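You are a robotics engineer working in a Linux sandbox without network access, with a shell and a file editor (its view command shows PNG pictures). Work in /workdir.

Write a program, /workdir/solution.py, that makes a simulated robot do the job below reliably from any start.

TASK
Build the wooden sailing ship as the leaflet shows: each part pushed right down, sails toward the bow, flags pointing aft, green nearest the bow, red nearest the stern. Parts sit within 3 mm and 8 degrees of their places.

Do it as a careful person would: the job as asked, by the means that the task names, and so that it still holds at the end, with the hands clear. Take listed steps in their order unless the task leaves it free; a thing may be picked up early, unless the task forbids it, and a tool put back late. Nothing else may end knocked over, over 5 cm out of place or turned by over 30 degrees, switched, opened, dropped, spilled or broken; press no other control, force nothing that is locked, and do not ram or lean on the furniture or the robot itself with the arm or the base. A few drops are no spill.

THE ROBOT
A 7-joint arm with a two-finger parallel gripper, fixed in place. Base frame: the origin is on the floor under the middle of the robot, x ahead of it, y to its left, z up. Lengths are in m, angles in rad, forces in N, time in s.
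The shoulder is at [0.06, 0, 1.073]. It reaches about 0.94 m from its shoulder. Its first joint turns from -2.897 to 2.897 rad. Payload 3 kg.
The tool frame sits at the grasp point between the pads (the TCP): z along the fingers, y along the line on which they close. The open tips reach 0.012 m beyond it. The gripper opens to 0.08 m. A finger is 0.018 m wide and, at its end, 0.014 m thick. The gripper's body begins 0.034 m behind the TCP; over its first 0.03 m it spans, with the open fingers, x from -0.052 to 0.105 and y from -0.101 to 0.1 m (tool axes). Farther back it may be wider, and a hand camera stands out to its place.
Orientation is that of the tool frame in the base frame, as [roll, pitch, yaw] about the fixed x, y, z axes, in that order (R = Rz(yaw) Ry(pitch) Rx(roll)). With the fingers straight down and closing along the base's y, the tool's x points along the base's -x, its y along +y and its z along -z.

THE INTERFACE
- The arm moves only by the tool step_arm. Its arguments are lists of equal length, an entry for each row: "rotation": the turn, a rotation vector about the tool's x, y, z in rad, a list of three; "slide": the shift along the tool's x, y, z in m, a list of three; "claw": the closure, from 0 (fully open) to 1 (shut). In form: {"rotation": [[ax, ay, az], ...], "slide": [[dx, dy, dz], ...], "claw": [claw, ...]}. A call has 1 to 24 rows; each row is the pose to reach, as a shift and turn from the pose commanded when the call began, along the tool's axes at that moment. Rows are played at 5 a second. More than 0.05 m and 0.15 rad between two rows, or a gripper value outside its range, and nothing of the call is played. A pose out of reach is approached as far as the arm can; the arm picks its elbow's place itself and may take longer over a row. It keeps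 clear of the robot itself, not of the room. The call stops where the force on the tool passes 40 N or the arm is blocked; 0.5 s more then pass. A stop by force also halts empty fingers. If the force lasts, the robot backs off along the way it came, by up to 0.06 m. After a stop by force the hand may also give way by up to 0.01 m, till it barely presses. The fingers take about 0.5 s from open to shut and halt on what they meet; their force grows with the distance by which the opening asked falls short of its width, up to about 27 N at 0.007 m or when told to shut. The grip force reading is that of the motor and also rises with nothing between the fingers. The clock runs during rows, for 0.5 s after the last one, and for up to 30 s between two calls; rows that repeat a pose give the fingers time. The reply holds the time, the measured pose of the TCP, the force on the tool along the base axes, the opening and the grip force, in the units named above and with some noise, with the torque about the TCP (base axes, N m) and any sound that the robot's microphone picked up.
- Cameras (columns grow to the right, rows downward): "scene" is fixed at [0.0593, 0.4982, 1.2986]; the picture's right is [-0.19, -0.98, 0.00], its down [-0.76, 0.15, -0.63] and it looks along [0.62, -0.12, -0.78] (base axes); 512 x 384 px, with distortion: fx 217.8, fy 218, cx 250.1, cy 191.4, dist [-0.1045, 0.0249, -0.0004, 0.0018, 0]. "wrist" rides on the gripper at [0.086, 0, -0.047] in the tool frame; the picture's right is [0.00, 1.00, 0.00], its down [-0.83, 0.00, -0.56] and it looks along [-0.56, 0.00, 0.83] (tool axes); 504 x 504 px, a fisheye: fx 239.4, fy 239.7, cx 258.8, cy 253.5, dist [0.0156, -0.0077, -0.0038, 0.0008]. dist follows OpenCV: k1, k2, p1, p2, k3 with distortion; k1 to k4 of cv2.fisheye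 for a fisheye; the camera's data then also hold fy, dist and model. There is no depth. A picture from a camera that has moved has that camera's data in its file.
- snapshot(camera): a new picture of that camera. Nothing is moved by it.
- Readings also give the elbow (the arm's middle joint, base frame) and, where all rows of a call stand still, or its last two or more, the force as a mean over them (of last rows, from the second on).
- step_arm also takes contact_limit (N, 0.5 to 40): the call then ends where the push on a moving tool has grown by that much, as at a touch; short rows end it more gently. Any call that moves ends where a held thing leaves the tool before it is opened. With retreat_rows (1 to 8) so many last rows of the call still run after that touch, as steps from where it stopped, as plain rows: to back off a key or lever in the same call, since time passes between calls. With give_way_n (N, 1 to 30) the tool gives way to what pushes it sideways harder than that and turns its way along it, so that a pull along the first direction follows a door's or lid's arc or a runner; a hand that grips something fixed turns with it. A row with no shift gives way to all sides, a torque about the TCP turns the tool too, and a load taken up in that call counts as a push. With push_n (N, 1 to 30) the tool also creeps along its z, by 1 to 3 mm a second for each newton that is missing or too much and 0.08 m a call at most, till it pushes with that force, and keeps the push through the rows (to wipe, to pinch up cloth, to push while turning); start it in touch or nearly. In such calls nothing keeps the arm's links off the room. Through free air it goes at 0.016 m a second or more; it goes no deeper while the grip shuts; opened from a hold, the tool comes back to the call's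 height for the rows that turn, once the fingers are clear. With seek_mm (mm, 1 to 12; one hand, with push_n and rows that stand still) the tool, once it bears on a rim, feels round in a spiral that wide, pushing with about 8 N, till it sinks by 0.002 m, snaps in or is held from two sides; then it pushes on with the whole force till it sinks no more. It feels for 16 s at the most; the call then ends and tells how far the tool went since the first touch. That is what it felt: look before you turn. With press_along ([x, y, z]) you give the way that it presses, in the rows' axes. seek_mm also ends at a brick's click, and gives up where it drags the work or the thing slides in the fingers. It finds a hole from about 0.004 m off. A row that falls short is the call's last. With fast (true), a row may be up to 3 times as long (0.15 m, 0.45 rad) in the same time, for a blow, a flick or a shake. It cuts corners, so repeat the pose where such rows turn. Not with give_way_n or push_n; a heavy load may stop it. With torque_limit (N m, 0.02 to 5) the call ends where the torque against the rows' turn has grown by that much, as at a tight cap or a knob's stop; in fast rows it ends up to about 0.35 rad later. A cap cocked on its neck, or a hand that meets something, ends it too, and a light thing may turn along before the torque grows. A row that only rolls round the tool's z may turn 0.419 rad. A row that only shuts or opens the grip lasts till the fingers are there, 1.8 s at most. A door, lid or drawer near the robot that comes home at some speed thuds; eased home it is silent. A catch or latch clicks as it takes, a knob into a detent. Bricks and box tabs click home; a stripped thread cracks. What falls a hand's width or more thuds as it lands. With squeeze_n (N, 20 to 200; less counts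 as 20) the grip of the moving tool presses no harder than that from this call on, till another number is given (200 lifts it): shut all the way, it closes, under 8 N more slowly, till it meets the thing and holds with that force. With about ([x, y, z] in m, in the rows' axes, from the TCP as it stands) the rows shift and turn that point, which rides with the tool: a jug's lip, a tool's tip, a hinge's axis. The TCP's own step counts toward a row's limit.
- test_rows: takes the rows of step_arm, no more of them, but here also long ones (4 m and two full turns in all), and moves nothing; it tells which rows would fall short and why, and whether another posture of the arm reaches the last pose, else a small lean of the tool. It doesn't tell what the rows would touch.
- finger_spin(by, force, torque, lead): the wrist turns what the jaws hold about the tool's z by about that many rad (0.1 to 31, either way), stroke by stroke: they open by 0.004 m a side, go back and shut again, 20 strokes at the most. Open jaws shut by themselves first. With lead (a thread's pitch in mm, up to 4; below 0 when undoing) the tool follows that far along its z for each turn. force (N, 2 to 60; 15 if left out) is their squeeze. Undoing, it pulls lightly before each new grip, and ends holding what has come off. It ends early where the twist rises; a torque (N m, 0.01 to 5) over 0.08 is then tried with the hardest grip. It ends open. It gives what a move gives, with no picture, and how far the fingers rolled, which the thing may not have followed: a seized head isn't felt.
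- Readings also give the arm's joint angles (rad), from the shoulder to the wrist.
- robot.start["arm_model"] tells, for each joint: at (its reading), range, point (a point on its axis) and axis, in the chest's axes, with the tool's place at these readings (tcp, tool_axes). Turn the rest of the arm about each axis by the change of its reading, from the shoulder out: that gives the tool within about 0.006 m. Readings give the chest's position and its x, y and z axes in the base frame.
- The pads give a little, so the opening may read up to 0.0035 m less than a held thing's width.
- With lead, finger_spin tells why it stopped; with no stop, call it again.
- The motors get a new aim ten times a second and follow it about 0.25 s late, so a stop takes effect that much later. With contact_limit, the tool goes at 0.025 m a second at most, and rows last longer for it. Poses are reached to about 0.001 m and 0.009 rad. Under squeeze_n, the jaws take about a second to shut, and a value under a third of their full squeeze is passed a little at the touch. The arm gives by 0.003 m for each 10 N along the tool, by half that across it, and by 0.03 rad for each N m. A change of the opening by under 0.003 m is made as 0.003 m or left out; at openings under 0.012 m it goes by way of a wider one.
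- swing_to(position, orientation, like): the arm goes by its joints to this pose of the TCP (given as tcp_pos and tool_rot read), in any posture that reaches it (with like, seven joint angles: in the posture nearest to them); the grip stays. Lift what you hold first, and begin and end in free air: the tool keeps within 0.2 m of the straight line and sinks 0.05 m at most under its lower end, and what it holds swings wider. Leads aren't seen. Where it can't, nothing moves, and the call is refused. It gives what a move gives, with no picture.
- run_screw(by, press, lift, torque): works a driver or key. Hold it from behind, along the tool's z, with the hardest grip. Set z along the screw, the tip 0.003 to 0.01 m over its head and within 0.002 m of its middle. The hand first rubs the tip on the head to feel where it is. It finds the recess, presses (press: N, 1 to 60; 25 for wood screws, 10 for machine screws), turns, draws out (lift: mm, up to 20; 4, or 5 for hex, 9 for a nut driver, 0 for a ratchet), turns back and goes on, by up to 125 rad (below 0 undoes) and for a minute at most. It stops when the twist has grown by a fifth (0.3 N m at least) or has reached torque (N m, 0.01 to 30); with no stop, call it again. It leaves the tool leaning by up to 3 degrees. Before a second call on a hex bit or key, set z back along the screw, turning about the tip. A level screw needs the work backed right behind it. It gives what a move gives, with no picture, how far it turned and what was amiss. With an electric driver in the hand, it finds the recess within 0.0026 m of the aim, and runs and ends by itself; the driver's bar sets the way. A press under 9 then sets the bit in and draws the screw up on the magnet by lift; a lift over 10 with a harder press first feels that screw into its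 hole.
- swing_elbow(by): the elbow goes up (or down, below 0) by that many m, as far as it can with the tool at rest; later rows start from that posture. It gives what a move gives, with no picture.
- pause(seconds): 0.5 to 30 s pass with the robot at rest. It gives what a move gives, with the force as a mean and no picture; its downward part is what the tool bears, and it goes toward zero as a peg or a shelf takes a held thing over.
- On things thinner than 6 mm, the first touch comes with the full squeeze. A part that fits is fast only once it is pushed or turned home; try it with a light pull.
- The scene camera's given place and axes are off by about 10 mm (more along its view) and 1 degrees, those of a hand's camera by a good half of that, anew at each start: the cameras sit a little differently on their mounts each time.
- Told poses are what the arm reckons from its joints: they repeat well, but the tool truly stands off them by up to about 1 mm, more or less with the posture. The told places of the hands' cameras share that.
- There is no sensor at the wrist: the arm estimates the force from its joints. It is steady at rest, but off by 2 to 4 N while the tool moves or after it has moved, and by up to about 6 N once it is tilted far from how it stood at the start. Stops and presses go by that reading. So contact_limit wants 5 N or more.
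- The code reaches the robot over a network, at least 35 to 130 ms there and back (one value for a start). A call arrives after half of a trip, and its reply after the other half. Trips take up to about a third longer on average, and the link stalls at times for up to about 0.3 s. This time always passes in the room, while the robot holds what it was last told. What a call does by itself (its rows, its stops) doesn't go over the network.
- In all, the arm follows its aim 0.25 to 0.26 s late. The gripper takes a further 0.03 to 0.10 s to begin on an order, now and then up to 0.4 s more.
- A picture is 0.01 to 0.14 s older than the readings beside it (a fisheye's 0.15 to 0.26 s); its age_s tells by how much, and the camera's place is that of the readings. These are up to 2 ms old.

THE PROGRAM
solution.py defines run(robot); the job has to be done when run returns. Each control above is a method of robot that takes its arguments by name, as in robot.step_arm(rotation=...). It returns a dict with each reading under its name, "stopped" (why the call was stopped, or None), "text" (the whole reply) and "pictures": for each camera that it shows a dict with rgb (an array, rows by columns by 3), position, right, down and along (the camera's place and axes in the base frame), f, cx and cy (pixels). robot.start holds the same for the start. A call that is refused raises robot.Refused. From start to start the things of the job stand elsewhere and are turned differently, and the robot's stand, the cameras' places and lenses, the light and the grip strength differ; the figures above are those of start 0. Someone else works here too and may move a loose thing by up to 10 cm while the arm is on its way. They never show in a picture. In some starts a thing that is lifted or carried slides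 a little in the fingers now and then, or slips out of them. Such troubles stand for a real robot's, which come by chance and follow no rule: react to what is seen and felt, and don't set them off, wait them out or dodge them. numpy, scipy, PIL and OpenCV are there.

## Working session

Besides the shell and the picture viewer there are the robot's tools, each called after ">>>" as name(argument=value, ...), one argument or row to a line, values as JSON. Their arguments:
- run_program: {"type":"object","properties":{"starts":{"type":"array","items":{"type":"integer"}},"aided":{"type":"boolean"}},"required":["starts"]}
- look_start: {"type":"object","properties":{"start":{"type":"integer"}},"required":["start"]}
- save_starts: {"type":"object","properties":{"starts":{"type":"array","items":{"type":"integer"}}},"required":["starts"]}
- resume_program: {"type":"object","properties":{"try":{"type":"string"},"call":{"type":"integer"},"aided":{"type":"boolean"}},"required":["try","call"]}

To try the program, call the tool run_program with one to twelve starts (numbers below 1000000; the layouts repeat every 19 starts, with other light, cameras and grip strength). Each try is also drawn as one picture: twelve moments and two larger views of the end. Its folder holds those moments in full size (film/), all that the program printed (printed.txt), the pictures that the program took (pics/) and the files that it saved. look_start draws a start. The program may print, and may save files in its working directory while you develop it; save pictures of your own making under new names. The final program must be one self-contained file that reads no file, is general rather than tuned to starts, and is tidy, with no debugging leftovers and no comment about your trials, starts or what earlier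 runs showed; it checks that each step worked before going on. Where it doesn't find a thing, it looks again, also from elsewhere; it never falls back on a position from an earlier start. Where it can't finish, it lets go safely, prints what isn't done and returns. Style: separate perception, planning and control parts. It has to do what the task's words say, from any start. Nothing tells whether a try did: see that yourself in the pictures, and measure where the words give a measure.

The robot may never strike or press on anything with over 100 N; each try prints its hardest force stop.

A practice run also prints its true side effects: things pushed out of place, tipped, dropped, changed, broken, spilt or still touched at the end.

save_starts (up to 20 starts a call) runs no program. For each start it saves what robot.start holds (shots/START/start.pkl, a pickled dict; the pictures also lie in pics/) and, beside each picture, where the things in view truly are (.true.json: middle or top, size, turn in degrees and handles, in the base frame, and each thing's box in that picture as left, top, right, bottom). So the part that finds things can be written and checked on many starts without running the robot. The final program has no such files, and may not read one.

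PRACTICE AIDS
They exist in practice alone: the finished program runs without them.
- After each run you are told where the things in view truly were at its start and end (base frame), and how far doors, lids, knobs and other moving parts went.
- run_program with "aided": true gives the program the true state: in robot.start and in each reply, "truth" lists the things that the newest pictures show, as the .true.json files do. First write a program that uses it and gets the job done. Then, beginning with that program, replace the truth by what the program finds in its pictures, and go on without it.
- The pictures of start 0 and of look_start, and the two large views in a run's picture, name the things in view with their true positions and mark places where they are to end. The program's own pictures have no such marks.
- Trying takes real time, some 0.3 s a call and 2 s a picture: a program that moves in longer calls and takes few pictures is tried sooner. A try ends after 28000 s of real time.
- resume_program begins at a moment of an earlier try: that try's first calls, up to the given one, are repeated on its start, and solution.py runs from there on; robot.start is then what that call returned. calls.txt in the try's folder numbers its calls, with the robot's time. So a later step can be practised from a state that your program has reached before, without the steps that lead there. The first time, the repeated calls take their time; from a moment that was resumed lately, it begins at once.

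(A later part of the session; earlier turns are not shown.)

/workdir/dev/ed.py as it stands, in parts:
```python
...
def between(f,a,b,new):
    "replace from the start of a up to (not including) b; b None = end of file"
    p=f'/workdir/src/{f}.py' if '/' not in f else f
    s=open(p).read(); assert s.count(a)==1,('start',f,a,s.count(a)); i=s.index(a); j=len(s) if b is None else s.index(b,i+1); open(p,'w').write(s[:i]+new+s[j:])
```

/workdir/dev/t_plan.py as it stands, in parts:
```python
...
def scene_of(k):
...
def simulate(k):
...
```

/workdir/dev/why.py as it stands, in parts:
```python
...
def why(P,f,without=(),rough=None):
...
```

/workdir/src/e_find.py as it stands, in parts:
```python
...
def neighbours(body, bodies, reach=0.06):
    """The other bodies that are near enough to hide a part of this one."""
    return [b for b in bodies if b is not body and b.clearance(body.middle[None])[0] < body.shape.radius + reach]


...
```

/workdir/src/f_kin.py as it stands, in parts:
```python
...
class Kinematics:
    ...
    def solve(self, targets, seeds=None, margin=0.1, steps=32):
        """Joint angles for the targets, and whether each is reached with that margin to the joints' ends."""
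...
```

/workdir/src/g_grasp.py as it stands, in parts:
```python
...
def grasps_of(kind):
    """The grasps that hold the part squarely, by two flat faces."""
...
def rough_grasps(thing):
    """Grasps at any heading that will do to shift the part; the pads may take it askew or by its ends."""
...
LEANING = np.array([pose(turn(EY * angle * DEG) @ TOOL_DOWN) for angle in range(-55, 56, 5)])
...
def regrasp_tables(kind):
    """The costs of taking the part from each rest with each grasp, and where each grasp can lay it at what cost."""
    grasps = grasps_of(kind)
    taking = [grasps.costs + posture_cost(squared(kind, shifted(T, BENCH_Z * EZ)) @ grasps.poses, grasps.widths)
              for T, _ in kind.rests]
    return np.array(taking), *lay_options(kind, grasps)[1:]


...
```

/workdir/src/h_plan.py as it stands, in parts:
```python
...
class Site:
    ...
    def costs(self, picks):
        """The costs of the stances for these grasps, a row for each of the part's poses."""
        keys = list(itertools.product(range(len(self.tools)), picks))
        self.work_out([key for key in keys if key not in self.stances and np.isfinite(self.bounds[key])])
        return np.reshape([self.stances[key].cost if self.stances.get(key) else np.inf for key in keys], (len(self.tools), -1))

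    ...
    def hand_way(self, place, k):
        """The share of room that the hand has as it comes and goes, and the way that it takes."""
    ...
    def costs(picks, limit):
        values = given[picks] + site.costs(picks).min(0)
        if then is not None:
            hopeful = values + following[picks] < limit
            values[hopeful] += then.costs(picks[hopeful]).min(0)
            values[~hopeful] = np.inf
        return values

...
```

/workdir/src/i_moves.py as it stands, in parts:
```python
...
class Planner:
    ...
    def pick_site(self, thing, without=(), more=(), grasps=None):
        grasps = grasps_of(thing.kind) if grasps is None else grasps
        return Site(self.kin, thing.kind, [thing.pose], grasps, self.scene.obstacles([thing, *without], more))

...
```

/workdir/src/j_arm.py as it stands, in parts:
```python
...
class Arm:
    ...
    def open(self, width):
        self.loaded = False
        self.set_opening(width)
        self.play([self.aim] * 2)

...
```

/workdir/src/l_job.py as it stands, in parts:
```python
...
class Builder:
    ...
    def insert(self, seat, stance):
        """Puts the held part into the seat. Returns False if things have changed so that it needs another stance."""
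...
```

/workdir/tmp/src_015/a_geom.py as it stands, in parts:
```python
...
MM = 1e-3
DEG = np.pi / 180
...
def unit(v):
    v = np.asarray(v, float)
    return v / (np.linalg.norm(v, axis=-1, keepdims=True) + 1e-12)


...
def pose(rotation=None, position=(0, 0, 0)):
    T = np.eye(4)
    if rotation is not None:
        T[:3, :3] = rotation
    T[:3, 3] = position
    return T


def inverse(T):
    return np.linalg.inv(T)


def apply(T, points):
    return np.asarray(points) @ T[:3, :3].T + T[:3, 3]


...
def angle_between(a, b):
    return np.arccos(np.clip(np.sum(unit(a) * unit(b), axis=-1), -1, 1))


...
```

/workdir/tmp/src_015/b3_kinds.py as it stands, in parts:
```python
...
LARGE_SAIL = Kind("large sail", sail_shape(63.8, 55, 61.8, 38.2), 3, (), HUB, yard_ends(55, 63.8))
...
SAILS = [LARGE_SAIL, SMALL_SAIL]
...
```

```bash
cd /workdir; for s in 59 69 72 55 81 64 47 54; do echo "== $s"; python dev/lg.py 19 $s 70 400 | grep -E "MOVE|tipped|laid|DONE|NOMOVE|TROUB|STOP|BLOCK|TOUCH|miss|found|held|Error" | cut -c1-150; done
```

```text
== 59
72/34 tipped [0 -0.2 0.1|-0.1 0 -0.2] [-0.3, 0.7, 0.3]
78/36 laid ss a108 r-4@349,218 0.41 [-0.1 0.3 6.3|-2.0 18.6 -4.4] T(8 -20 6) y-13 t180/109
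90/42 found ['ss a-179 r0@358,197'] lacking []
90/42 MOVE ss a179 r0@662,156 -> ss middle 10.8 w20 tilt 15
105/48 held 0.86 square [-0.3 0.5 -0.7|0.7 0.7 2.8] T?
118/51 laid ss a179 r0@292,454 0.77 [-2.1 -0.4 -0.6|0 -0.1 -0.7] T?
118/51 MOVE ss a-179 r0@358,197 -> ss middle 6.3 w0 tilt 0
125/53 tipped [0.3 -0.8 0.4|-0.1 0 0.1] [1.0, 0.0, 0]
131/55 laid ss a89 r0@345,225 0.06 [0 -0.5 -0.6|-2.6 -0.1 0] T(11 -24 9) y-178 t180/90
144/61 found ['ss a-179 r0@357,200'] lacking []
144/61 MOVE ss a179 r0@292,454 -> ss middle 9.8 w18 tilt 0
159/67 held 0.74 square [0.1 0.2 -1.2|0 0.4 0.6] T?
172/70 laid ss a-179 r0@548,267 0.79 [-2.9 0.5 -0.3|0.1 0 -0.3] T?
172/70 MOVE ss a-179 r0@357,200 -> ss middle 6.8 w0 tilt 0
179/72 tipped [-0.4 8.8 -6.6|0 0.4 0.2] [2.4, 0.6, 1.8]
184/74 laid ss a89 r0@346,227 0.09 [-0.1 0 0.8|1.1 0 -0.1] T(8 -22 9) y-93 t180/90
197/80 found ['ss a-179 r0@354,204'] lacking []
197/80 MOVE ss a-179 r0@548,267 -> ss middle 10.9 w18 tilt 9
213/86 held 0.79 square [0 0.2 -0.7|-0.1 -0.1 0.1] T?
228/90 laid ss a-179 r0@297,458 0.65 [-0.2 0.7 -0.3|0 0.1 0] T?
228/90 MOVE ss a-179 r0@354,204 -> ss middle 6.8 w0 tilt 0
236/92 tipped [-0.2 -9.5 -7.0|0.1 0.1 -0.3] [1.8, 0.9, 0.3]
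241/94 laid ss a90 r0@344,232 0.14 [-1.2 -0.3 1.4|-0.6 0 0] T(8 -22 7) y-63 t180/90
253/100 found ['ss a-179 r0@353,209'] lacking []
253/100 MOVE ss a-179 r0@297,458 -> ss middle 7.0 w0 tilt 0
260/102 tipped [-0.1 0 0.5|0 -0.2 0.2] [0.9, 0.0, -0.4]
266/104 laid ss a90 r0@281,430 0.04 [-0.3 -1.0 -1.9|0.2 0 0] T?
278/110 found ['ss a-179 r0@296,457'] lacking []
278/110 MOVE ss a-179 r0@353,209 -> ss middle 8.2 w0 tilt 0
285/112 tipped [0 -0.6 -0.2|0 0.5 -0.1] [1.1, 1.0, 1.5]
291/114 laid ss a105 r0@344,232 0.35 [-1.6 -0.4 6.4|-1.0 15.1 -0.2] T(8 -19 5) y-1 t180/105
== 69
77/36 held 0.89 askew [-1.2 -0.9 -1.8|-4.9 -2.4 12.3] T(-1 0 1) y0 t178/177
91/39 laid ls a179 r-2@745,250 0.66 [1.3 0.4 -0.6|-0.1 -0.1 0] T(-2 -1 0) y0 t180/178
91/39 MOVE ls a179 r-2@745,250 -> ls middle 6.5 w0 tilt 0
98/41 tipped [-0.3 -0.1 0.1|0.3 0.2 -0.2] [0.3, 1.8, -0.7]
104/43 laid ls a70 r0@717,269 0.40 [1.8 3.7 -1.1|-0.2 -19.2 0.2] T(4 -6 13) y179 t117/71
106/44 found ['ls a116 r0@723,262'] lacking []
106/44 MOVE ls a116 r0@723,262 -> ls middle 6.3 w18 tilt 8
121/50 held 0.86 square [-0.5 0.5 -0.7|-0.3 1.2 0.1] T(-1 0 -0) y-0 t117/117
133/53 laid ls a116 r-4@738,241 0.17 [-2.2 2.4 6.8|4.0 26.8 -3.3] T(4 11 5) y-5 t152/117
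135/54 found [] lacking ['ls']
== 72
81/38 held 0.69 square [-0.9 -0.2 -0.3|0 -0.7 0] T(-1 -0 1) y-1 t178/178
93/41 laid ls a179 r2@692,331 0.50 [0.2 0.8 -0.9|-4.2 -0.2 0.2] T(-1 -0 0) y-1 t180/178
95/42 found [] lacking ['ls']
95/42 found [] lacking ['ls']
95/42 MOVE ss a-179 r0@366,158 -> ss middle 6.5 w0 tilt 0
102/44 tipped [0.1 -0.1 0|-0.2 -0.5 0.1] [0.0, 0.1, 2.5]
108/46 laid ss a104 r0@361,182 0.35 [0.3 0.2 6.6|-0.5 14.9 -0.1] T(4 -21 7) y-1 t180/105
120/52 found ['ss a-179 r0@366,160'] lacking ['ls']
120/52 MOVE ss a-179 r0@366,160 -> ss middle 6.7 w0 tilt 0
127/54 tipped [0.3 -0.5 0|0 -0.1 0.2] [0.4, 0.8, 1.5]
133/56 laid ss a105 r0@355,184 0.08 [-1.0 -5.3 4.3|3.6 15.1 0.5] T(10 -21 5) y3 t180/105
145/62 found ['ss a-179 r0@366,162'] lacking ['ls']
145/62 MOVE ss a-179 r0@366,162 -> ss middle 7.0 w0 tilt 0
152/64 STOP stopped in row 10: the force on the tool passed its limit at 40 N (the readings are from after the stop); the commanded pose is now the me
152/64 tipped [0.7 -12.1 -8.1|0.3 0 -0.2] [-0.7, 2.3, 1.7]
158/66 laid ss a90 r0@357,195 0.00 [0 -1.6 -3.4|3.9 0 0] T?
170/72 found [] lacking ['ls', 'ss']
== 55
82/38 held 0.75 square [-1.1 0.5 -0.2|-0.1 -0.2 1.4] T(-0 -0 -0) y0 t180/180
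96/41 laid ss a179 r0@772,250 0.61 [-0.6 0.2 -0.7|0 -0.1 -0.2] T(-1 0 0) y0 t180/180
96/41 MOVE ss a179 r0@772,250 -> ss middle 6.8 w0 tilt 0
104/43 tipped [0.7 3.0 -3.3|0.1 0.3 -0.3] [-0.4, -0.9, -0.6]
110/45 laid ss a68 r-3@761,270 0.13 [0.7 0.9 5.4|1.3 -21.6 -4.3] T(11 -19 12) y-166 t180/68
113/46 found ['ss a-179 r0@774,250'] lacking []
113/46 MOVE ss a-179 r0@774,250 -> ss middle 8.3 w0 tilt 0
121/48 tipped [0.9 9.6 -8.0|-0.2 -0.2 -0.2] [-1.0, -0.8, 2.9]
127/50 laid ss a80 r0@758,276 0.14 [0.4 0.7 -0.7|0.9 -9.4 0.4] T(11 -20 10) y177 t180/81
130/51 found ['ss a-179 r0@771,255'] lacking []
130/51 MOVE ss a-179 r0@771,255 -> ss middle 9.5 w18 tilt 0
145/57 held 0.93 square [0.8 0.2 0|0 -0.2 0] T(-2 1 1) y0 t180/180
159/60 laid ss a-179 r0@767,255 0.77 [-2.2 -0.5 -0.1|0 0 0] T(0 -1 1) y-0 t180/180
159/60 MOVE ss a-179 r0@767,255 -> ss middle 6.9 w0 tilt 0
166/62 tipped [0.1 -0.1 0.7|0.4 -0.2 -0.5] [-2.3, -1.4, 0]
173/64 laid ss a99 r0@790,241 0.37 [2.1 -0.3 3.5|0.6 9.2 0.7] T(-20 11 9) y4 t180/99
175/65 found ['ss a179 r0@770,254'] lacking []
175/65 MOVE ss a179 r0@770,254 -> ss middle 8.0 w0 tilt 0
182/67 tipped [-0.1 0.1 0.7|0 0 0] [-0.4, -0.4, 0.3]
188/69 laid ss a94 r0@792,240 0.36 [-2.5 -0.3 4.5|0.2 4.8 -1.0] T(-19 11 5) y-12 t180/95
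190/70 found [] lacking ['ss']
== 81
81/38 held 0.51 askew [-0.7 -2.4 -1.5|5.1 1.6 -36.5] T?
96/41 laid ss a-90 r0@712,330 0.61 [0.1 -4.1 0.2|-4.7 -0.1 0.2] T?
96/41 MOVE ss a-90 r0@712,330 -> ss middle 3.7 w0 tilt 0
103/43 tipped [0.9 0.5 1.0|0.2 0 0] [-2.0, -1.1, 1.1]
108/45 laid ss a-26 r6@726,337 0.50 [11.0 -0.1 -1.4|9.3 16.4 1.7] T?
110/46 found ['ss a-34 r10@719,337'] lacking []
== 64
80/38 held 0.92 square [0.8 0.5 11.0|0 0 0] T?
92/41 laid topmast@339,415 0.73 [0.7 0.9 0.1|0.2 -0.1 -0.5] T?
92/41 MOVE ss a-90 r-32@770,174 -> ss middle 4.8 w0 tilt 0
99/43 tipped [0.1 0.4 0.2|0.2 -0.2 0] [1.6, 0.9, -1.4]
105/45 laid ss a-19 r0@778,163 0.41 [7.0 -7.1 -0.7|0.1 23.2 0.3] T?
107/46 found ['ss a-153 r0@589,205'] lacking []
107/46 MOVE ss a-153 r0@589,205 -> ss middle 15.6 w15 tilt 13
123/54 found ['ss a-42 r0@781,154'] lacking []
== 47
83/38 held 0.83 askew [1.8 3.0 -0.2|-10.1 0.2 -34.5] T(-2 3 8) y21 t80/79
95/41 laid ls a-69 r-8@719,331 0.07 [5.7 -1.5 0|1.4 20.3 9.4] T(-11 9 -13) y-13 t51/70
98/42 found [] lacking ['ls']
98/42 found [] lacking ['ls']
== 54
78/37 held 0.58 askew [-19.2 4.5 -7.7|12.7 -4.4 -40.5] T(-20 -20 -3) y-137 t79/105
92/40 laid ss a-90 r0@538,182 0.03 [-0.4 -0.9 0.3|0.9 0 0] T(26 19 -11) y-110 t43/90
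105/46 found ['ss a-42 r0@565,199', 'ss@692,141', 'rack of the sss@693,139', 'ss@713,89'] lacking []
```

```bash
cd /workdir; cat src/e_find.py
```

```text
# =============================================================================
# Perception: finding the kit's things
# =============================================================================

class Volume:
    """A box of space above the bench, in cells.

    evidence[m] tells how well each cell fits material m in the views; evidence[BENCH] how likely it is filled at all.
    """

    CELL = 3 * MM

    def __init__(self, bench, low, high, views, screens):
        """low and high are corners in the bench's frame; screens are bodies known to block the sight."""
        self.frame = bench @ pose(None, low) @ np.diag([self.CELL] * 3 + [1]) @ pose(None, (0.5, 0.5, 0.5))
        self.unframe = np.linalg.inv(self.frame)
        self.counts = np.ceil(np.subtract(high, low) / self.CELL).astype(int)
        self.evidence = np.zeros((len(TONES), *self.counts), np.uint8)
        sights = [(view, view.bare, view.mask & ~view.covered_by(screens)) for view in views]
        nx, ny, nz = self.counts - 1
        for x, y in itertools.product(range(1, nx, 16), range(1, ny, 16)):
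            self.fill(np.mgrid[x:min(x + 16, nx), y:min(y + 16, ny), :nz].reshape(3, -1).T, sights)
        before_floor = self.evidence[:, :, :max(0, int((0.03 - low[1]) / self.CELL))]
        before_floor[BENCH] = np.minimum(before_floor[BENCH], np.delete(before_floor, [BENCH, DARK], 0).max(0) | 1)

    def fill(self, cells, sights):
        """Drops the cells through which two views see the bare bench, and rates the others."""
        points = apply(self.frame, cells).astype(np.float32)
        middle = points.mean(0)
        sights = sorted(sights, key=lambda s: np.linalg.norm(s[0].eye - middle))
        sights = list(itertools.islice((s for s in sights if s[0].mask[s[0].index(points[::397])].any()), 10))
        doubts, left = np.zeros(len(points), np.uint8), np.arange(len(points))
        for view, bare, _ in sights:
            doubts[left] += bare[view.index(points[left])]
            left = left[doubts[left] < 2]
        points = points[left]
        total, weight = np.zeros((len(left), len(TONES)), np.float32), np.full(len(left), 0.2, np.float32)
        for view, _, clear in sights:
            at = view.index(points)
            near = clear[at] / np.float32(np.sum((view.eye - middle) ** 2) / 0.05)
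            total += near[:, None] * view.materials[at]
            weight += near
        total /= weight[:, None]
        total[:, BENCH] = np.clip(255 - 2 * total[:, BENCH], 2, 255)
        self.evidence[(slice(None), *cells[left].T)] = total.T / (1 + doubts[left])

    def cells_with(self, material, least):
        cells = np.flatnonzero(self.evidence[material] > 255 * least)
        return apply(self.frame, np.transpose(np.unravel_index(cells, self.counts)))

    def look_up(self, poses, points, materials):
        """The evidence (0 to 255) for the materials at the points, for each of the poses."""
        poses = (self.unframe @ poses)[:, :3].astype(np.float32)
        poses[:, :, 3] += 0.5
        points = np.c_[points, np.ones(len(points))].T.astype(np.float32)
        found = []
        for some in np.array_split(poses, len(poses) * points.size // 100000 + 1):
            flat = materials.astype(np.int32)
            for axis, count in enumerate(self.counts.tolist()):
                flat = flat * count + (some[:, axis] @ points).clip(0, count - 1).astype(np.int32)
            found.append(self.evidence.take(flat))
        return np.concatenate(found)

    def erase(self, body, margin=CELL):
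        """Takes out the cells that the body accounts for."""
        ends = apply(self.unframe @ body.pose, body.shape.corners)
        low, high = (np.maximum(e, 0).astype(int) for e in (ends.min(0) - margin / self.CELL, ends.max(0) + margin / self.CELL + 2))
        cells = np.argwhere(self.evidence[(BENCH, *map(slice, low, high))]) + low
        self.evidence[(slice(None), *cells[body.clearance(apply(self.frame, cells)) < margin].T)] = 0


@functools.cache
def probes(shape, count):
    """Points to test a pose with, and what to find there: the materials under the skin, and air beyond the edges."""
    shares = np.sqrt(np.bincount(shape.skin_materials, minlength=GREY)[:GREY] / len(shape.skin_materials))
    shares[shares < 0.25] = 0
    picks = [np.flatnonzero(shape.skin_materials == m)[:int(count * share / shares.sum())] for m, share in enumerate(shares)]
    picks = np.concatenate(picks)
    outward = unit(shape.edge_left + shape.edge_right + 0.3 * unit(shape.edge_points - shape.middle))
    around = np.random.default_rng(0).permutation(shape.edge_points + 7 * MM * outward)
    around = around[shape.clearance(around) > 4 * MM][:count]
    return (np.r_[shape.skin_points[picks] - MM * shape.skin_normals[picks], around],
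            np.r_[shape.skin_materials[picks], np.full(len(around), BENCH)])


def likeness(volume, shape, poses, count):
    """How well the volume shows the shape at each of the poses."""
    points, materials = probes(shape, count)
    groups = (materials[:, None] == np.unique(materials)).astype(np.float32)
    crowded, *each = (volume.look_up(poses, points, materials) @ (groups / groups.sum(0) / 255)).T
    sunk = BENCH_Z - (poses[:, 2, :3] @ shape.outmost.T).min(1) - poses[:, 2, 3]
    return np.exp(np.log(np.add(each, 0.02)).mean(0)) * abs(1 - crowded) ** 1.5 * np.clip(1.5 - sunk / (6 * MM), 0.05, 1)


def scatter(volume, kind, rng, tries, loosely):
    """Random poses that put the kind's most telling material on cells that show it: at rest on the bench, or anyhow."""
    shape = kind.shape
    material = max(set(shape.skin_materials) - {GREY}, key=lambda m: (m > DARK or m == CLOTH, np.sum(shape.skin_materials == m)))
    cells = volume.cells_with(material, 0.4)
    if not len(cells):
        return np.eye(4)[None]
    odds = np.array([margin * (len(kind.rests) if T[2, 2] > 0.99 else 1) + 0.03 for T, margin in kind.rests])
    poses = rng.choice([T for T, _ in kind.rests], tries, p=odds / odds.sum())
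    if loosely:
        poses[:, :3] = turn(rng.normal(0, (0.15, 0.4, 0), (tries, 3))) @ poses[:, :3]
    poses[:, :3] = turn(np.outer(rng.uniform(0, 2 * np.pi, tries), EZ)) @ poses[:, :3]
    anchors = rng.choice(shape.skin_points[shape.skin_materials == material], tries)
    anchors = (poses[:, :3, :3] @ anchors[..., None])[..., 0] + poses[:, :3, 3]
    cells = cells[np.argsort(cells[:, 2])]
    first, last = (np.searchsorted(cells[:, 2], BENCH_Z + anchors[:, 2] + z) for z in (-4 * MM, 0.09 if loosely else 4 * MM))
    chosen = cells[np.minimum(first + (rng.random(tries) ** 2 * (last - first)).astype(int), len(cells) - 1)]
    poses[:, :3, 3] += chosen - anchors
    if not loosely:
        poses[:, 2, 3] += BENCH_Z + anchors[:, 2] - chosen[:, 2]
    return poses


def propose(volume, kind, rng, count, loosely):
    """The likeliest poses of a kind, bred from random ones."""
    shape = kind.shape
    poses = scatter(volume, kind, rng, 60000, loosely)
    scores = likeness(volume, shape, poses, 30)
    play = 1.0 if loosely else 0.0
    for keep, brood, step in ((40, 25, 6), (20, 25, 5), (10, 30, 4), (6, 40, 3), (4, 40, 2), (2, 60, 1.2)):
        poses = np.repeat(poses[distinct(shape, poses, scores, keep * count)], brood, 0)
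        twists = rng.normal(size=(len(poses), 6)) * (1, 1, play, play, play, 1) * step * MM * np.repeat([1, 1.5 / shape.radius], 3)
        twists *= rng.random(twists.shape) < 0.6
        twists[::brood] = 0
        middles = poses[:, :3, :3] @ shape.middle + poses[:, :3, 3]
        poses[:, :3, :3] = turn(twists[:, 3:]) @ poses[:, :3, :3]
        poses[:, :3, 3] = middles + twists[:, :3] - poses[:, :3, :3] @ shape.middle
        scores = likeness(volume, shape, poses, 80 if step > 3 else 200)
    return [poses[k] for k in distinct(shape, poses, scores, count) if scores[k] > 0.12]


def distinct(shape, poses, scores, count):
    """The indices of the best poses: no two alike, and only a few at any one place."""
    order = np.argsort(-scores)[:4000]
    middles = (poses[order, :3, :3] @ shape.middle + poses[order, :3, 3]).T.astype(np.float32)
    turns = poses[order, :3, :3].reshape(-1, 9).astype(np.float32)
    merit, chosen = scores[order] + 1e-6, []
    while len(chosen) < count and merit.any():
        best = merit.argmax()
        chosen.append(order[best])
        apart = np.sqrt(np.square(middles - middles[:, best, None]).sum(0))
        merit[apart < max(15 * MM, 0.6 * shape.radius)] *= 0.3 ** (1 / count ** 0.9)
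        merit[(apart < 6 * MM) & (turns @ turns[best] > 2.85)] = 0
    return chosen


def nearest_views(views, point, count):
    showing = [view for view in views if view.mask[view.index(point)]]
    return sorted(showing, key=lambda view: np.linalg.norm(view.eye - point))[:count]


def neighbours(body, bodies, reach=0.06):
    """The other bodies that are near enough to hide a part of this one."""
    return [b for b in bodies if b is not body and b.clearance(body.middle[None])[0] < body.shape.radius + reach]


def colour_match(body, views, others):
    """How well the pixels that should show the body fit its materials."""
    shape = body.shape
    picks = np.flatnonzero(shape.skin_materials != GREY)[:250]
    points, normals = apply(body.pose, shape.skin_points[picks]), shape.skin_normals[picks] @ body.pose[:3, :3].T
    matched = shown = 0
    for view in views:
        facing = np.sum(normals * unit(view.eye - points), 1)
        seen = np.flatnonzero((facing > 0.2) & view.shows(points))
        for screen in (body, *others):
            seen = seen[~screen.hides(view.eye, points[seen] + 0.3 * MM * normals[seen])]
        matched += facing[seen] @ view.materials[(*view.index(points[seen]), shape.skin_materials[picks[seen]])] / 255
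        shown += facing[seen].sum()
    return matched / (shown + 5)


def settle(thing, views, others, reaches=(5, 3, 2), spread=(4 * MM,) * 3 + (0.15,) * 3, frame=None):
    """Fits the thing to the views and rates the result."""
    others = neighbours(thing, others)
    if thing.kind.slots is not None:
        thing.pose, spread = upright(thing.pose), np.multiply(spread, (1, 1, 0.01, 0.001, 0.001, 1))
    support = fit(thing, views, others, reaches, spread, frame) if views else 0
    thing.merit = support * np.sqrt(colour_match(thing, views, others))
    return thing


def best_variant(thing, views, others, rng=None, shakes=0):
    """The best fit among the turns in which the thing looks much the same and some random starts around it."""
    others = [other for other in others if other is not thing]
    variants = [Thing(thing.kind, thing.pose @ pose(turn(EZ * angle * DEG))) for angle in (0, *thing.kind.alike)]
    best = max((settle(variant, views, others) for variant in variants), key=lambda t: t.merit)
    for _ in range(shakes):
        levers = np.sqrt(np.sum(best.shape.size ** 2) - best.shape.size ** 2) / 2
        twist = np.r_[rng.normal(0, 2.5 * MM, 3), best.pose[:3, :3] @ rng.normal(0, np.minimum(4 * MM / levers, 0.3))]
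        shaken = settle(Thing(thing.kind, nudged(best.pose, twist, best.middle)), views, others)
        best = max(best, shaken, key=lambda t: t.merit)
    return best


def overlap(a, b):
    """The larger share of either body's skin that lies inside the other or on it."""
    if np.linalg.norm(a.middle - b.middle) > a.shape.radius + b.shape.radius:
        return 0.0
    return max(np.mean(x.clearance(apply(y.pose, y.shape.skin_points[:300])) < 0.5 * MM) for x, y in ((a, b), (b, a)))


def fits_in(thing, others):
    """Whether the thing rests on something and sinks into nothing, apart from a rack's slot."""
    height = thing.lowest - BENCH_Z
    if height < -8 * MM:
        return False
    if height > 10 * MM and thing.kind not in SAILS:
        if all(other.kind is LEAFLET or other.clearance(thing.skin[:300]).min() > 6 * MM for other in others):
            return False
    return all(overlap(thing, other) < (0.3 if thing.kind in RACKS or other.kind in RACKS else 0.12) for other in others)


def slot_pose(place, angle):
    return pose(turn(EZ * angle * DEG), np.multiply(place, MM))


def slot_candidates(things, kinds):
    """Parts that may sit in the slots of these things, and racks in whose slots these things may sit."""
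    parts = [Thing(kind, rack.pose @ slot_pose(place, angle)) for rack in things
             for kind, place in rack.kind.slots or () if kind in kinds for angle in (0, *rack.kind.alike)]
    racks = [Thing(rack, part.pose @ inverse(slot_pose(place, 0))) for part in things for rack in kinds
             for kind, place in rack.slots or () if kind is part.kind and part.pose[2, 2] > 0.98]
    return parts + [Thing(rack.kind, upright(rack.pose)) for rack in racks if abs(rack.pose[2, 3] - BENCH_Z) < 8 * MM]


def upright(T):
    """The pose, set straight on the bench."""
    return pose(turn(EZ * heading(T[:3, 0])), (*T[:2, 3], BENCH_Z))


def find_things(volume, wanted, views, known, rng):
    """Looks for as many things of each kind as wanted tells, beside the known ones; the plainest are taken first."""
    found, doubtful, missing = [], [], collections.Counter(wanted)

    def refined(thing, least):
        shakes = 0 if thing.merit > 0.65 else 2 if thing.merit < least - 0.15 else 5
        close = nearest_views(views, thing.middle, 6)
        thing = best_variant(thing, close, known + found, rng, shakes)
        sibling = SIBLINGS.get(thing.kind)
        if sibling and thing.merit > least - 0.1:
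            other = best_variant(Thing(sibling, thing.pose), close, known + found, rng, 2)
            return max(thing, other, key=lambda t: t.merit + 2 * t.shape.radius - (not fits_in(t, known + found)))
        return thing

    def take(thing, least):
        if thing.merit <= least:
            doubtful.append(thing)
        elif missing[thing.kind] and fits_in(thing, known + found):
            found.append(thing)
            missing[thing.kind] -= 1
            volume.erase(thing)

    def choose(candidates, least):
        candidates = [t for t in candidates if fits_in(t, known + found)]
        for thing in candidates:
            settle(thing, nearest_views(views, thing.middle, 5), known + found, (6, 4, 2))
        for thing in sorted(candidates, key=lambda t: -t.merit - t.shape.radius):
            if missing[thing.kind] and thing.merit > 0.3 and fits_in(thing, known + found):
                take(refined(thing, least), least)

    def lacking(kinds):
        return [kind for kind in kinds if missing[kind]]

    def search(kinds, least, loosely):
        choose([Thing(kind, at) for kind in lacking(kinds)
                for at in propose(volume, kind, rng, 2 + 2 * missing[kind], loosely)], least)

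    for least, loosely in ((0.6, False), (0.55, True), (0.5, False), (0.48, True), (0.46, True)):
        choose(slot_candidates(known + found, lacking(RACKS)), least - 0.07)
        search(RACKS + [CABIN], least - 0.07, False)
        choose(slot_candidates(known + found, lacking(PARTS)), least - 0.07)
        search(SAILS, least, True)
        search([kind for kind in PARTS if kind not in SAILS], least, loosely)
    for thing in sorted(doubtful, key=lambda t: -t.merit):
        take(thing, 0.42)
    return found
```

```bash
cd /workdir; export OMP_NUM_THREADS=1; cat > tmp/q1.py <<'E'
import sys; sys.path.insert(0,'/workdir/dev')
from t_plan import *
def ang(up): return np.degrees(np.arctan2(-up[0],up[2])),np.degrees(np.arcsin(up[1]))
for kind in SAILS:
    print(kind.name,'centre',kind.centre*1e3)
    for T,m in kind.rests: print('  rest a%.0f r%.0f'%ang(T[2,:3]),'margin %.0f'%(m/DEG))
    g=grasps_of(kind); taking,rests,laying=regrasp_tables(kind)
    head=[i for i,(T,m) in enumerate(kind.rests) if T[2,2]<-.99][0]; face=[i for i,(T,m) in enumerate(kind.rests) if T[2,0]<-.99][0]
    rows=[]
    for k in np.where(np.isfinite(taking[head]))[0]:
        c=np.where(rests[k]==face,laying[k],np.inf); l=c.argmin()
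        up=LEANING[l,2,:3]@g.poses[k,:3,:3].T
        rows.append((taking[head,k]+c[l],taking[head,k],c[l],'tilt %.0f camera %s'%(np.arccos(g.poses[k,2,2])/DEG,'up' if g.poses[k,2,0]<0 else 'down'),'release a%.0f'%ang(up)[0],'lean',l*5-55,(g.poses[k,:3,3]*1e3).round(1)))
    rows.sort(key=lambda r:r[0])
    for r in rows[:6]: print('  %.1f %.1f %.1f'%r[:3],*r[3:])
E
python tmp/q1.py
```

```text
large sail centre [ 6.11524385 -0.00861008  3.25045414]
  rest a-80 r25 margin 1
  rest a-90 r-24 margin 3
  rest a-80 r-25 margin 1
  rest a-90 r24 margin 3
  rest a180 r-2 margin 15
  rest a45 r-84 margin 2
  rest a-180 r2 margin 15
  rest a165 r1 margin 1
  rest a45 r84 margin 2
  rest a-50 r0 margin 32
  rest a90 r0 margin 24
  rest a-90 r0 margin 8
  rest a152 r0 margin 16
  4.0 1.4 2.6 tilt 27 camera down release a103 lean 50 [-3.1  0.  -4.5]
  4.2 1.0 3.2 tilt 18 camera down release a107 lean 55 [-9.9  0.  -4.1]
  4.5 1.1 3.3 tilt 18 camera down release a117 lean 45 [-5.7  0.  -4.1]
  4.5 1.4 3.1 tilt 27 camera up release a118 lean -35 [-3.1  0.  -4.5]
  4.6 1.4 3.2 tilt 18 camera down release a107 lean 55 [-10.3   0.   -5.3]
  4.9 1.2 3.7 tilt 9 camera down release a121 lean 50 [-8.   0.  -3.6]
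small sail centre [4.58679733 0.1052984  4.5627424 ]
  rest a-76 r34 margin 2
  rest a-90 r-33 margin 10
  rest a-76 r-34 margin 2
  rest a-90 r33 margin 10
  rest a-42 r0 margin 36
  rest a90 r0 margin 14
  rest a-90 r0 margin 12
  rest a180 r-0 margin 24
  rest a152 r0 margin 4
  rest a105 r0 margin 0
  4.4 1.1 3.3 tilt 27 camera down release a98 lean 55 [-7.3  0.  -3.8]
  5.1 1.4 3.7 tilt 27 camera down release a98 lean 55 [-3.1  0.  -4.5]
  inf 1.3 inf tilt 0 camera down release a125 lean -55 [-6.5  0.  -6.5]
  inf 1.3 inf tilt 0 camera down release a-125 lean -55 [-6.5  0.  -6.5]
  inf 0.8 inf tilt 0 camera down release a125 lean -55 [-6.5  0.  -5.2]
  inf 0.8 inf tilt 0 camera down release a-125 lean -55 [-6.5  0.  -5.2]
```

```bash
cd /workdir; export OMP_NUM_THREADS=1; python - <<'E'
import sys; sys.path.insert(0,'dev')
from ed import *
between('src/g_grasp.py','@functools.cache\ndef toppling(kind):','LEANING =','''@functools.cache
def toppling(kind):
    """A table of the part's sides; for each, the rest that it comes to when let go with that side up, and how doubtful that is.

    A part that is nearly balanced may stay as it is.
    """
    steps = np.arange(3000) + 0.5
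    heights, angles = 1 - steps / 1500, steps * np.pi * (3 - np.sqrt(5))
    ups = np.c_[np.sqrt(1 - heights ** 2)[:, None] * np.c_[np.cos(angles), np.sin(angles)], heights]
    arms, rolled, rests = kind.firm - kind.centre, ups, np.array([T[2, :3] for T, _ in kind.rests])
    for _ in range(150):
        foot = arms[(rolled @ arms.T).argmin(1)]
        lever = foot - rolled * np.sum(foot * rolled, 1, keepdims=True)
        rolled = unit(rolled + 1.5 * DEG * unit(lever) * (np.linalg.norm(lever, axis=1, keepdims=True) > 2 * MM))
    table, outcomes = cKDTree(ups), (rolled @ rests.T).argmax(1)
    return table, outcomes, angle_between(rolled[table.query(ups, 24)[1]], rests[outcomes, None]).max(1)


''')
E
cat dev/ed.py; sed -n '/^@functools.cache$/,$p' src/g_grasp.py | sed -n '/def toppling/,/^def lay_options/p' | tail -12; python tmp/q1.py | grep -v rest; cat > tmp/q2.py <<'E'
import sys; sys.path.insert(0,'/workdir/dev')
from why import *
def hook(sc,P,seats):
    for f in sc.loose:
        if f.kind is seats[0].kind:
            print('  all ',why(P,f)); print('  rough',why(P,f,(),rough_grasps(f))); print('  rough alone',why(P,f,sc.loose,rough_grasps(f)),flush=True)
            pickle.dump(([(t.kind.name,t.pose) for t in sc.things],f.kind.name,f.pose),open('/workdir/tmp/fail_%d.pkl'%K,'wb'))
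    raise StopIteration
t_plan.HOOK=hook
for K in eval(sys.argv[1]):
    print(K)
    try: simulate(K)
    except StopIteration: pass
E
(timeout 550 python tmp/q2.py "[26,1]" > tmp/p1.txt 2>&1 &) ; timeout 550 python tmp/q2.py "[33,52]" > tmp/p2.txt 2>&1; sleep 20; cat tmp/p1.txt tmp/p2.txt | cut -c1-500
```

```text
def sub(f,a,b,n=1):
    p=f'/workdir/src/{f}.py' if '/' not in f else f
    s=open(p).read(); assert s.count(a)>=1,('missing',f,a[:80]); assert n!=1 or s.count(a)==1,('many',f,a[:80],s.count(a)); open(p,'w').write(s.replace(a,b))
def between(f,a,b,new):
    "replace from the start of a up to (not including) b; b None = end of file"
    p=f'/workdir/src/{f}.py' if '/' not in f else f
    s=open(p).read(); assert s.count(a)==1,('start',f,a,s.count(a)); i=s.index(a); j=len(s) if b is None else s.index(b,i+1); open(p,'w').write(s[:i]+new+s[j:])
    for _ in range(150):
        foot = arms[(rolled @ arms.T).argmin(1)]
        lever = foot - rolled * np.sum(foot * rolled, 1, keepdims=True)
        rolled = unit(rolled + 1.5 * DEG * unit(lever) * (np.linalg.norm(lever, axis=1, keepdims=True) > 2 * MM))
    table, outcomes = cKDTree(ups), (rolled @ rests.T).argmax(1)
    return table, outcomes, angle_between(rolled[table.query(ups, 24)[1]], rests[outcomes, None]).max(1)


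LEANING = np.array([pose(turn(EY * angle * DEG) @ TOOL_DOWN) for angle in range(-55, 56, 5)])


def lay_options(kind, grasps):
large sail centre [ 6.11524385 -0.00861008  3.25045414]
  4.6 1.4 3.2 tilt 27 camera down release a103 lean 50 [-3.1  0.  -4.5]
  5.2 1.0 4.2 tilt 18 camera down release a107 lean 55 [-9.9  0.  -4.1]
  5.5 1.1 4.3 tilt 18 camera down release a107 lean 55 [-5.7  0.  -4.1]
  5.6 1.4 4.2 tilt 18 camera down release a107 lean 55 [-10.3   0.   -5.3]
  6.3 2.1 4.2 tilt 18 camera down release a107 lean 55 [-12.6   0.   -5.8]
  6.4 1.7 4.7 tilt 18 camera down release a107 lean 55 [-1.9  0.  -5.4]
small sail centre [4.58679733 0.1052984  4.5627424 ]
  4.6 1.1 3.5 tilt 27 camera down release a98 lean 55 [-7.3  0.  -3.8]
  5.3 1.4 3.9 tilt 27 camera down release a98 lean 55 [-3.1  0.  -4.5]
  inf 1.3 inf tilt 0 camera down release a125 lean -55 [-6.5  0.  -6.5]
  inf 1.3 inf tilt 0 camera down release a-125 lean -55 [-6.5  0.  -6.5]
  inf 0.8 inf tilt 0 camera down release a125 lean -55 [-6.5  0.  -5.2]
  inf 0.8 inf tilt 0 camera down release a-125 lean -55 [-6.5  0.  -5.2]
26
  all  red flag at [236. 200.] yaw 60 r0.88 n111 [('ik', 107), ('hull:link,large sail:link,leaflet:palm,short mast:link,topmast:link', 3), ('hull:link,large sail:link,leaflet:palm,short mast:link,small sail:link,topmast:link', 1)]
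  rough red flag at [236. 200.] yaw 60 r0.88 n313 [('ik', 296), ('large sail:link,short mast:link,small sail:link,topmast:link', 6), ('hull:link,large sail:link,short mast:link,small sail:link,topmast:link', 5)]
  rough alone red flag at [236. 200.] yaw 60 r0.88 n313 [('ik', 296), ('large sail:link,short mast:link,small sail:link,topmast:link', 6), ('hull:link,large sail:link,short mast:link,small sail:link,topmast:link', 5)]
1
  all  large sail a-165 r8 at [-349. -111.] yaw -234 r0.71 n10 [('ik', 10)]
  rough large sail a-165 r8 at [-349. -111.] yaw -234 r0.71 n359 [('clutter:palm,rack of the large sails:finger', 132), ('clutter:link,clutter:palm,rack of the large sails:finger', 103), ('ik', 87)]
  rough alone large sail a-165 r8 at [-349. -111.] yaw -234 r0.71 n359 [('clutter:palm,rack of the large sails:finger', 132), ('clutter:link,clutter:palm,rack of the large sails:finger', 103), ('ik', 87)]
33
  all  cannon at [-18.  83.] yaw -224 r0.80 n38 [('ik', 14), ('hull:link,hull:palm,leaflet:palm,lifeboat:palm', 5), ('hull:link,hull:palm,leaflet:palm', 5)]
  rough cannon at [-18.  83.] yaw -224 r0.80 n311 [('ik', 142), ('hull:link,hull:palm,leaflet:palm,lifeboat:palm', 31), ('hull:link,hull:palm,leaflet:palm', 18)]
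  rough alone cannon at [-18.  83.] yaw -224 r0.80 n311 [('ik', 142), ('hull:link,hull:palm,leaflet:palm,lifeboat:palm', 31), ('hull:link,hull:palm,leaflet:palm', 18)]
```

```bash
cd /workdir; export OMP_NUM_THREADS=1; cat tmp/p2.txt | tail -4 | cut -c1-300; sed -n '/def find_clutter/,$p' src/e2_room.py; cat > tmp/q3.py <<'E'
import sys; sys.path.insert(0,'/workdir/dev')
from why import *
sc,P=scene_of(1)
f=[t for t in sc.loose if t.kind is LARGE_SAIL and t.pose[2,2]<0][0]
print(f.pose.round(3), f.lowest)
near=sc.clutter[np.linalg.norm(sc.clutter-f.middle,axis=1)<0.2]
print(len(sc.clutter),len(near)); 
if len(near): print(apply(inverse(f.pose),near).min(0)*1e3,apply(inverse(f.pose),near).max(0)*1e3,near[:,2].min(),near[:,2].max())
print('outward in part frame',f.pose[:3,:3].T@unit(f.middle*(1,1,0)-(.06,0,0)))
for t in neighbours(f,sc.things,0.12): print(t.kind.name,(apply(inverse(f.pose),t.middle)*1e3).round())
g=rough_grasps(f); site=P.pick_site(f,grasps=g); J,OK=P.kin.solve(site.tools[0])
hub=np.abs(g.poses[:,1,3])<0.01
print(len(g),hub.sum(),(hub&OK).sum())
for k in np.where(hub)[0][:30]:
    T=site.tools[0,k]; print(k,OK[k],'%.1f'%g.costs[k],(g.poses[k,:3,3]*1e3).round(),g.poses[k,:3,2].round(2),g.poses[k,:3,1].round(2),'%.2f'%site.hand_way(0,k)[0],J[k].round(1))
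E
python tmp/q3.py
```

```text
33
  all  cannon at [-18.  83.] yaw -224 r0.80 n38 [('ik', 14), ('hull:link,hull:palm,leaflet:palm,lifeboat:palm', 5), ('hull:link,hull:palm,leaflet:palm', 5)]
  rough cannon at [-18.  83.] yaw -224 r0.80 n311 [('ik', 142), ('hull:link,hull:palm,leaflet:palm,lifeboat:palm', 31), ('hull:link,hull:palm,leaflet:palm', 18)]
  rough alone cannon at [-18.  83.] yaw -224 r0.80 n311 [('ik', 142), ('hull:link,hull:palm,leaflet:palm,lifeboat:palm', 31), ('hull:link,hull:palm,leaflet:palm', 18)]
def find_clutter(volume, things):
    """Points on whatever else stands on the bench. Gaps in it count as filled, as pale things hardly show."""
    accounted = np.zeros(volume.counts[:2], np.uint8)
    for thing in things:
        cv2.fillConvexPoly(accounted, cv2.convexHull(apply(volume.unframe @ thing.pose, thing.shape.outmost)[:, 1::-1].astype(np.int32)), 1)
    filled = ndimage.binary_dilation(volume.evidence[BENCH] > 100, np.ones((1, 1, 3), bool))
    heights = np.logical_and.accumulate(filled[..., 1:], 2).sum(2) * ~ndimage.binary_dilation(accounted, iterations=5)
    heights = ndimage.grey_opening(heights * (heights > 4), (3, 3))
    heights = np.maximum(heights, ndimage.grey_closing(heights, (31, 31)) * (accounted == 0))
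    heights = ndimage.maximum_filter(heights + 2 * (heights > 0), 2)[::2, ::2, None] // 2
    layers = np.arange(1, heights.max() + 1)
    return apply(volume.frame, 2 * (np.argwhere((layers <= heights) & (layers >= ndimage.minimum_filter(heights, 3))) + EZ))
[[-0.017 -0.987 -0.159 -0.009]
 [-0.969  0.055 -0.239  0.709]
 [ 0.245  0.151 -0.958  0.757]
 [ 0.     0.     0.     1.   ]] 0.7401760616130448
6040 1060
[-193.66433472   -3.33522554 -102.16626463] [-17.65941045 193.25487367  25.31850275] 0.7474999999999999 0.8194999999999999
outward in part frame [-0.96343938  0.14823026 -0.22318682]
hull [ 144. -363.  -55.]
mast rack [-112. -102.  -38.]
rack of the large sails [65. -1. -1.]
short mast [-98. -94. -87.]
short mast [ -65. -132.  -85.]
long mast [-129.  -55.  -99.]
large sail [101. -41. -11.]
helm [-43.  78.  -0.]
large sail [ 67.   3. -12.]
359 37 0
209 False 2.8 [-13.  -2.  -6.] [0.25 0.01 0.97] [-0.32  0.95  0.07] 0.15 [1.5 1.3 0.2 0.6 0.  1.6 0.4]
210 False 2.8 [-13.  -2.  -6.] [0.25 0.01 0.97] [ 0.32 -0.95 -0.07] -0.53 [ 1.5  1.3  0.2  0.6  0.   1.6 -2.7]
211 False 2.1 [-11.  -1.  -5.] [0.25 0.01 0.97] [-0.32  0.95  0.07] 0.14 [1.5 1.3 0.2 0.6 0.  1.6 0.4]
212 False 2.1 [-11.  -1.  -5.] [0.25 0.01 0.97] [ 0.32 -0.95 -0.07] -0.43 [ 1.5  1.3  0.2  0.6  0.   1.6 -2.7]
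213 False 2.0 [-11.  -1.  -4.] [0.25 0.01 0.97] [-0.32  0.95  0.07] 0.14 [1.5 1.4 0.2 0.6 0.  1.6 0.4]
214 False 2.0 [-11.  -1.  -4.] [0.25 0.01 0.97] [ 0.32 -0.95 -0.07] -0.43 [ 1.5  1.4  0.2  0.6  0.   1.6 -2.7]
215 False 2.2 [-15.  -3.  -3.] [0.25 0.01 0.97] [-0.32  0.95  0.07] 0.14 [1.5 1.4 0.2 0.6 0.  1.6 0.4]
216 False 2.2 [-15.  -3.  -3.] [0.25 0.01 0.97] [ 0.32 -0.95 -0.07] -0.73 [ 1.5  1.4  0.2  0.6  0.   1.6 -2.7]
217 False 2.1 [-16.  -3.  -3.] [0.47 0.1  0.87] [-0.32  0.95  0.07] -1.13 [ 1.5  1.4  0.3  0.6 -0.   1.7  0.4]
218 False 1.6 [-14.  -2.  -3.] [0.47 0.1  0.87] [-0.32  0.95  0.07] -0.93 [ 1.5  1.4  0.3  0.6 -0.   1.7  0.4]
219 False 2.6 [-12.   0.  -6.] [ 0.27 -0.07  0.96] [-0.15  0.98  0.12] 0.05 [ 1.6  1.3  0.1  0.6 -0.   1.6  0.2]
220 False 2.6 [-12.   0.  -6.] [ 0.27 -0.07  0.96] [ 0.15 -0.98 -0.12] 0.00 [ 1.6  1.3  0.1  0.6 -0.   1.6 -2.9]
221 False 1.7 [-10.   1.  -6.] [ 0.27 -0.07  0.96] [-0.15  0.98  0.12] 0.04 [ 1.6  1.3  0.1  0.6 -0.   1.6  0.2]
222 False 1.7 [-10.   1.  -6.] [ 0.27 -0.07  0.96] [ 0.15 -0.98 -0.12] 0.04 [ 1.6  1.3  0.1  0.6 -0.   1.6 -2.9]
223 False 1.5 [-9.  0. -4.] [ 0.27 -0.07  0.96] [-0.15  0.98  0.12] 0.04 [1.6 1.3 0.1 0.6 0.  1.6 0.2]
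224 False 1.5 [-9.  0. -4.] [ 0.27 -0.07  0.96] [ 0.15 -0.98 -0.12] 0.04 [ 1.6  1.3  0.1  0.6  0.   1.6 -2.9]
225 False 1.7 [-13.  -0.  -3.] [ 0.27 -0.07  0.96] [-0.15  0.98  0.12] -0.16 [ 1.6  1.3  0.1  0.6 -0.   1.6  0.2]
226 False 1.7 [-13.  -0.  -3.] [ 0.27 -0.07  0.96] [ 0.15 -0.98 -0.12] -0.16 [ 1.6  1.3  0.1  0.6 -0.   1.6 -2.9]
227 False 1.9 [-6.  1. -5.] [ 0.27 -0.07  0.96] [-0.15  0.98  0.12] 0.04 [1.6 1.3 0.1 0.6 0.  1.6 0.2]
228 False 1.9 [-6.  1. -5.] [ 0.27 -0.07  0.96] [ 0.15 -0.98 -0.12] 0.04 [ 1.6  1.3  0.1  0.6  0.   1.6 -2.9]
229 False 1.8 [-15.  -0.  -4.] [ 0.5  -0.02  0.86] [-0.15  0.98  0.12] -1.57 [ 1.5  1.3  0.2  0.6 -0.   1.8  0.3]
230 False 1.3 [-14.  -0.  -3.] [ 0.5  -0.02  0.86] [-0.15  0.98  0.12] -1.57 [ 1.5  1.4  0.2  0.6 -0.   1.8  0.3]
231 False 1.0 [-12.  -0.  -3.] [ 0.5  -0.02  0.86] [-0.15  0.98  0.12] -1.41 [ 1.5  1.4  0.2  0.6 -0.   1.8  0.3]
232 False 0.8 [-11.  -0.  -2.] [ 0.5  -0.02  0.86] [-0.15  0.98  0.12] -1.38 [ 1.5  1.4  0.2  0.6 -0.   1.8  0.3]
233 False 0.7 [-9.  0. -2.] [ 0.5  -0.02  0.86] [-0.15  0.98  0.12] -1.24 [ 1.5  1.4  0.2  0.6 -0.   1.8  0.3]
234 False 3.3 [-6. -1. -7.] [0.27 0.07 0.96] [-0.04  1.   -0.06] 0.01 [1.5 1.4 0.2 0.6 0.  1.6 0.1]
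235 False 3.3 [-6. -1. -7.] [0.27 0.07 0.96] [ 0.04 -1.    0.06] 0.01 [ 1.5  1.4  0.2  0.6  0.   1.6 -3. ]
236 False 1.7 [-15.   2.  -4.] [ 0.51 -0.15  0.85] [0.02 0.99 0.16] -1.45 [ 1.6  1.3  0.1  0.6 -0.   1.8  0.1]
237 False 1.2 [-14.   2.  -3.] [ 0.51 -0.15  0.85] [0.02 0.99 0.16] -1.45 [ 1.6  1.3  0.1  0.6 -0.   1.8  0.1]
238 False 1.0 [-12.   2.  -3.] [ 0.51 -0.15  0.85] [0.02 0.99 0.16] -1.39 [ 1.6  1.3  0.1  0.6 -0.   1.8  0.1]
```

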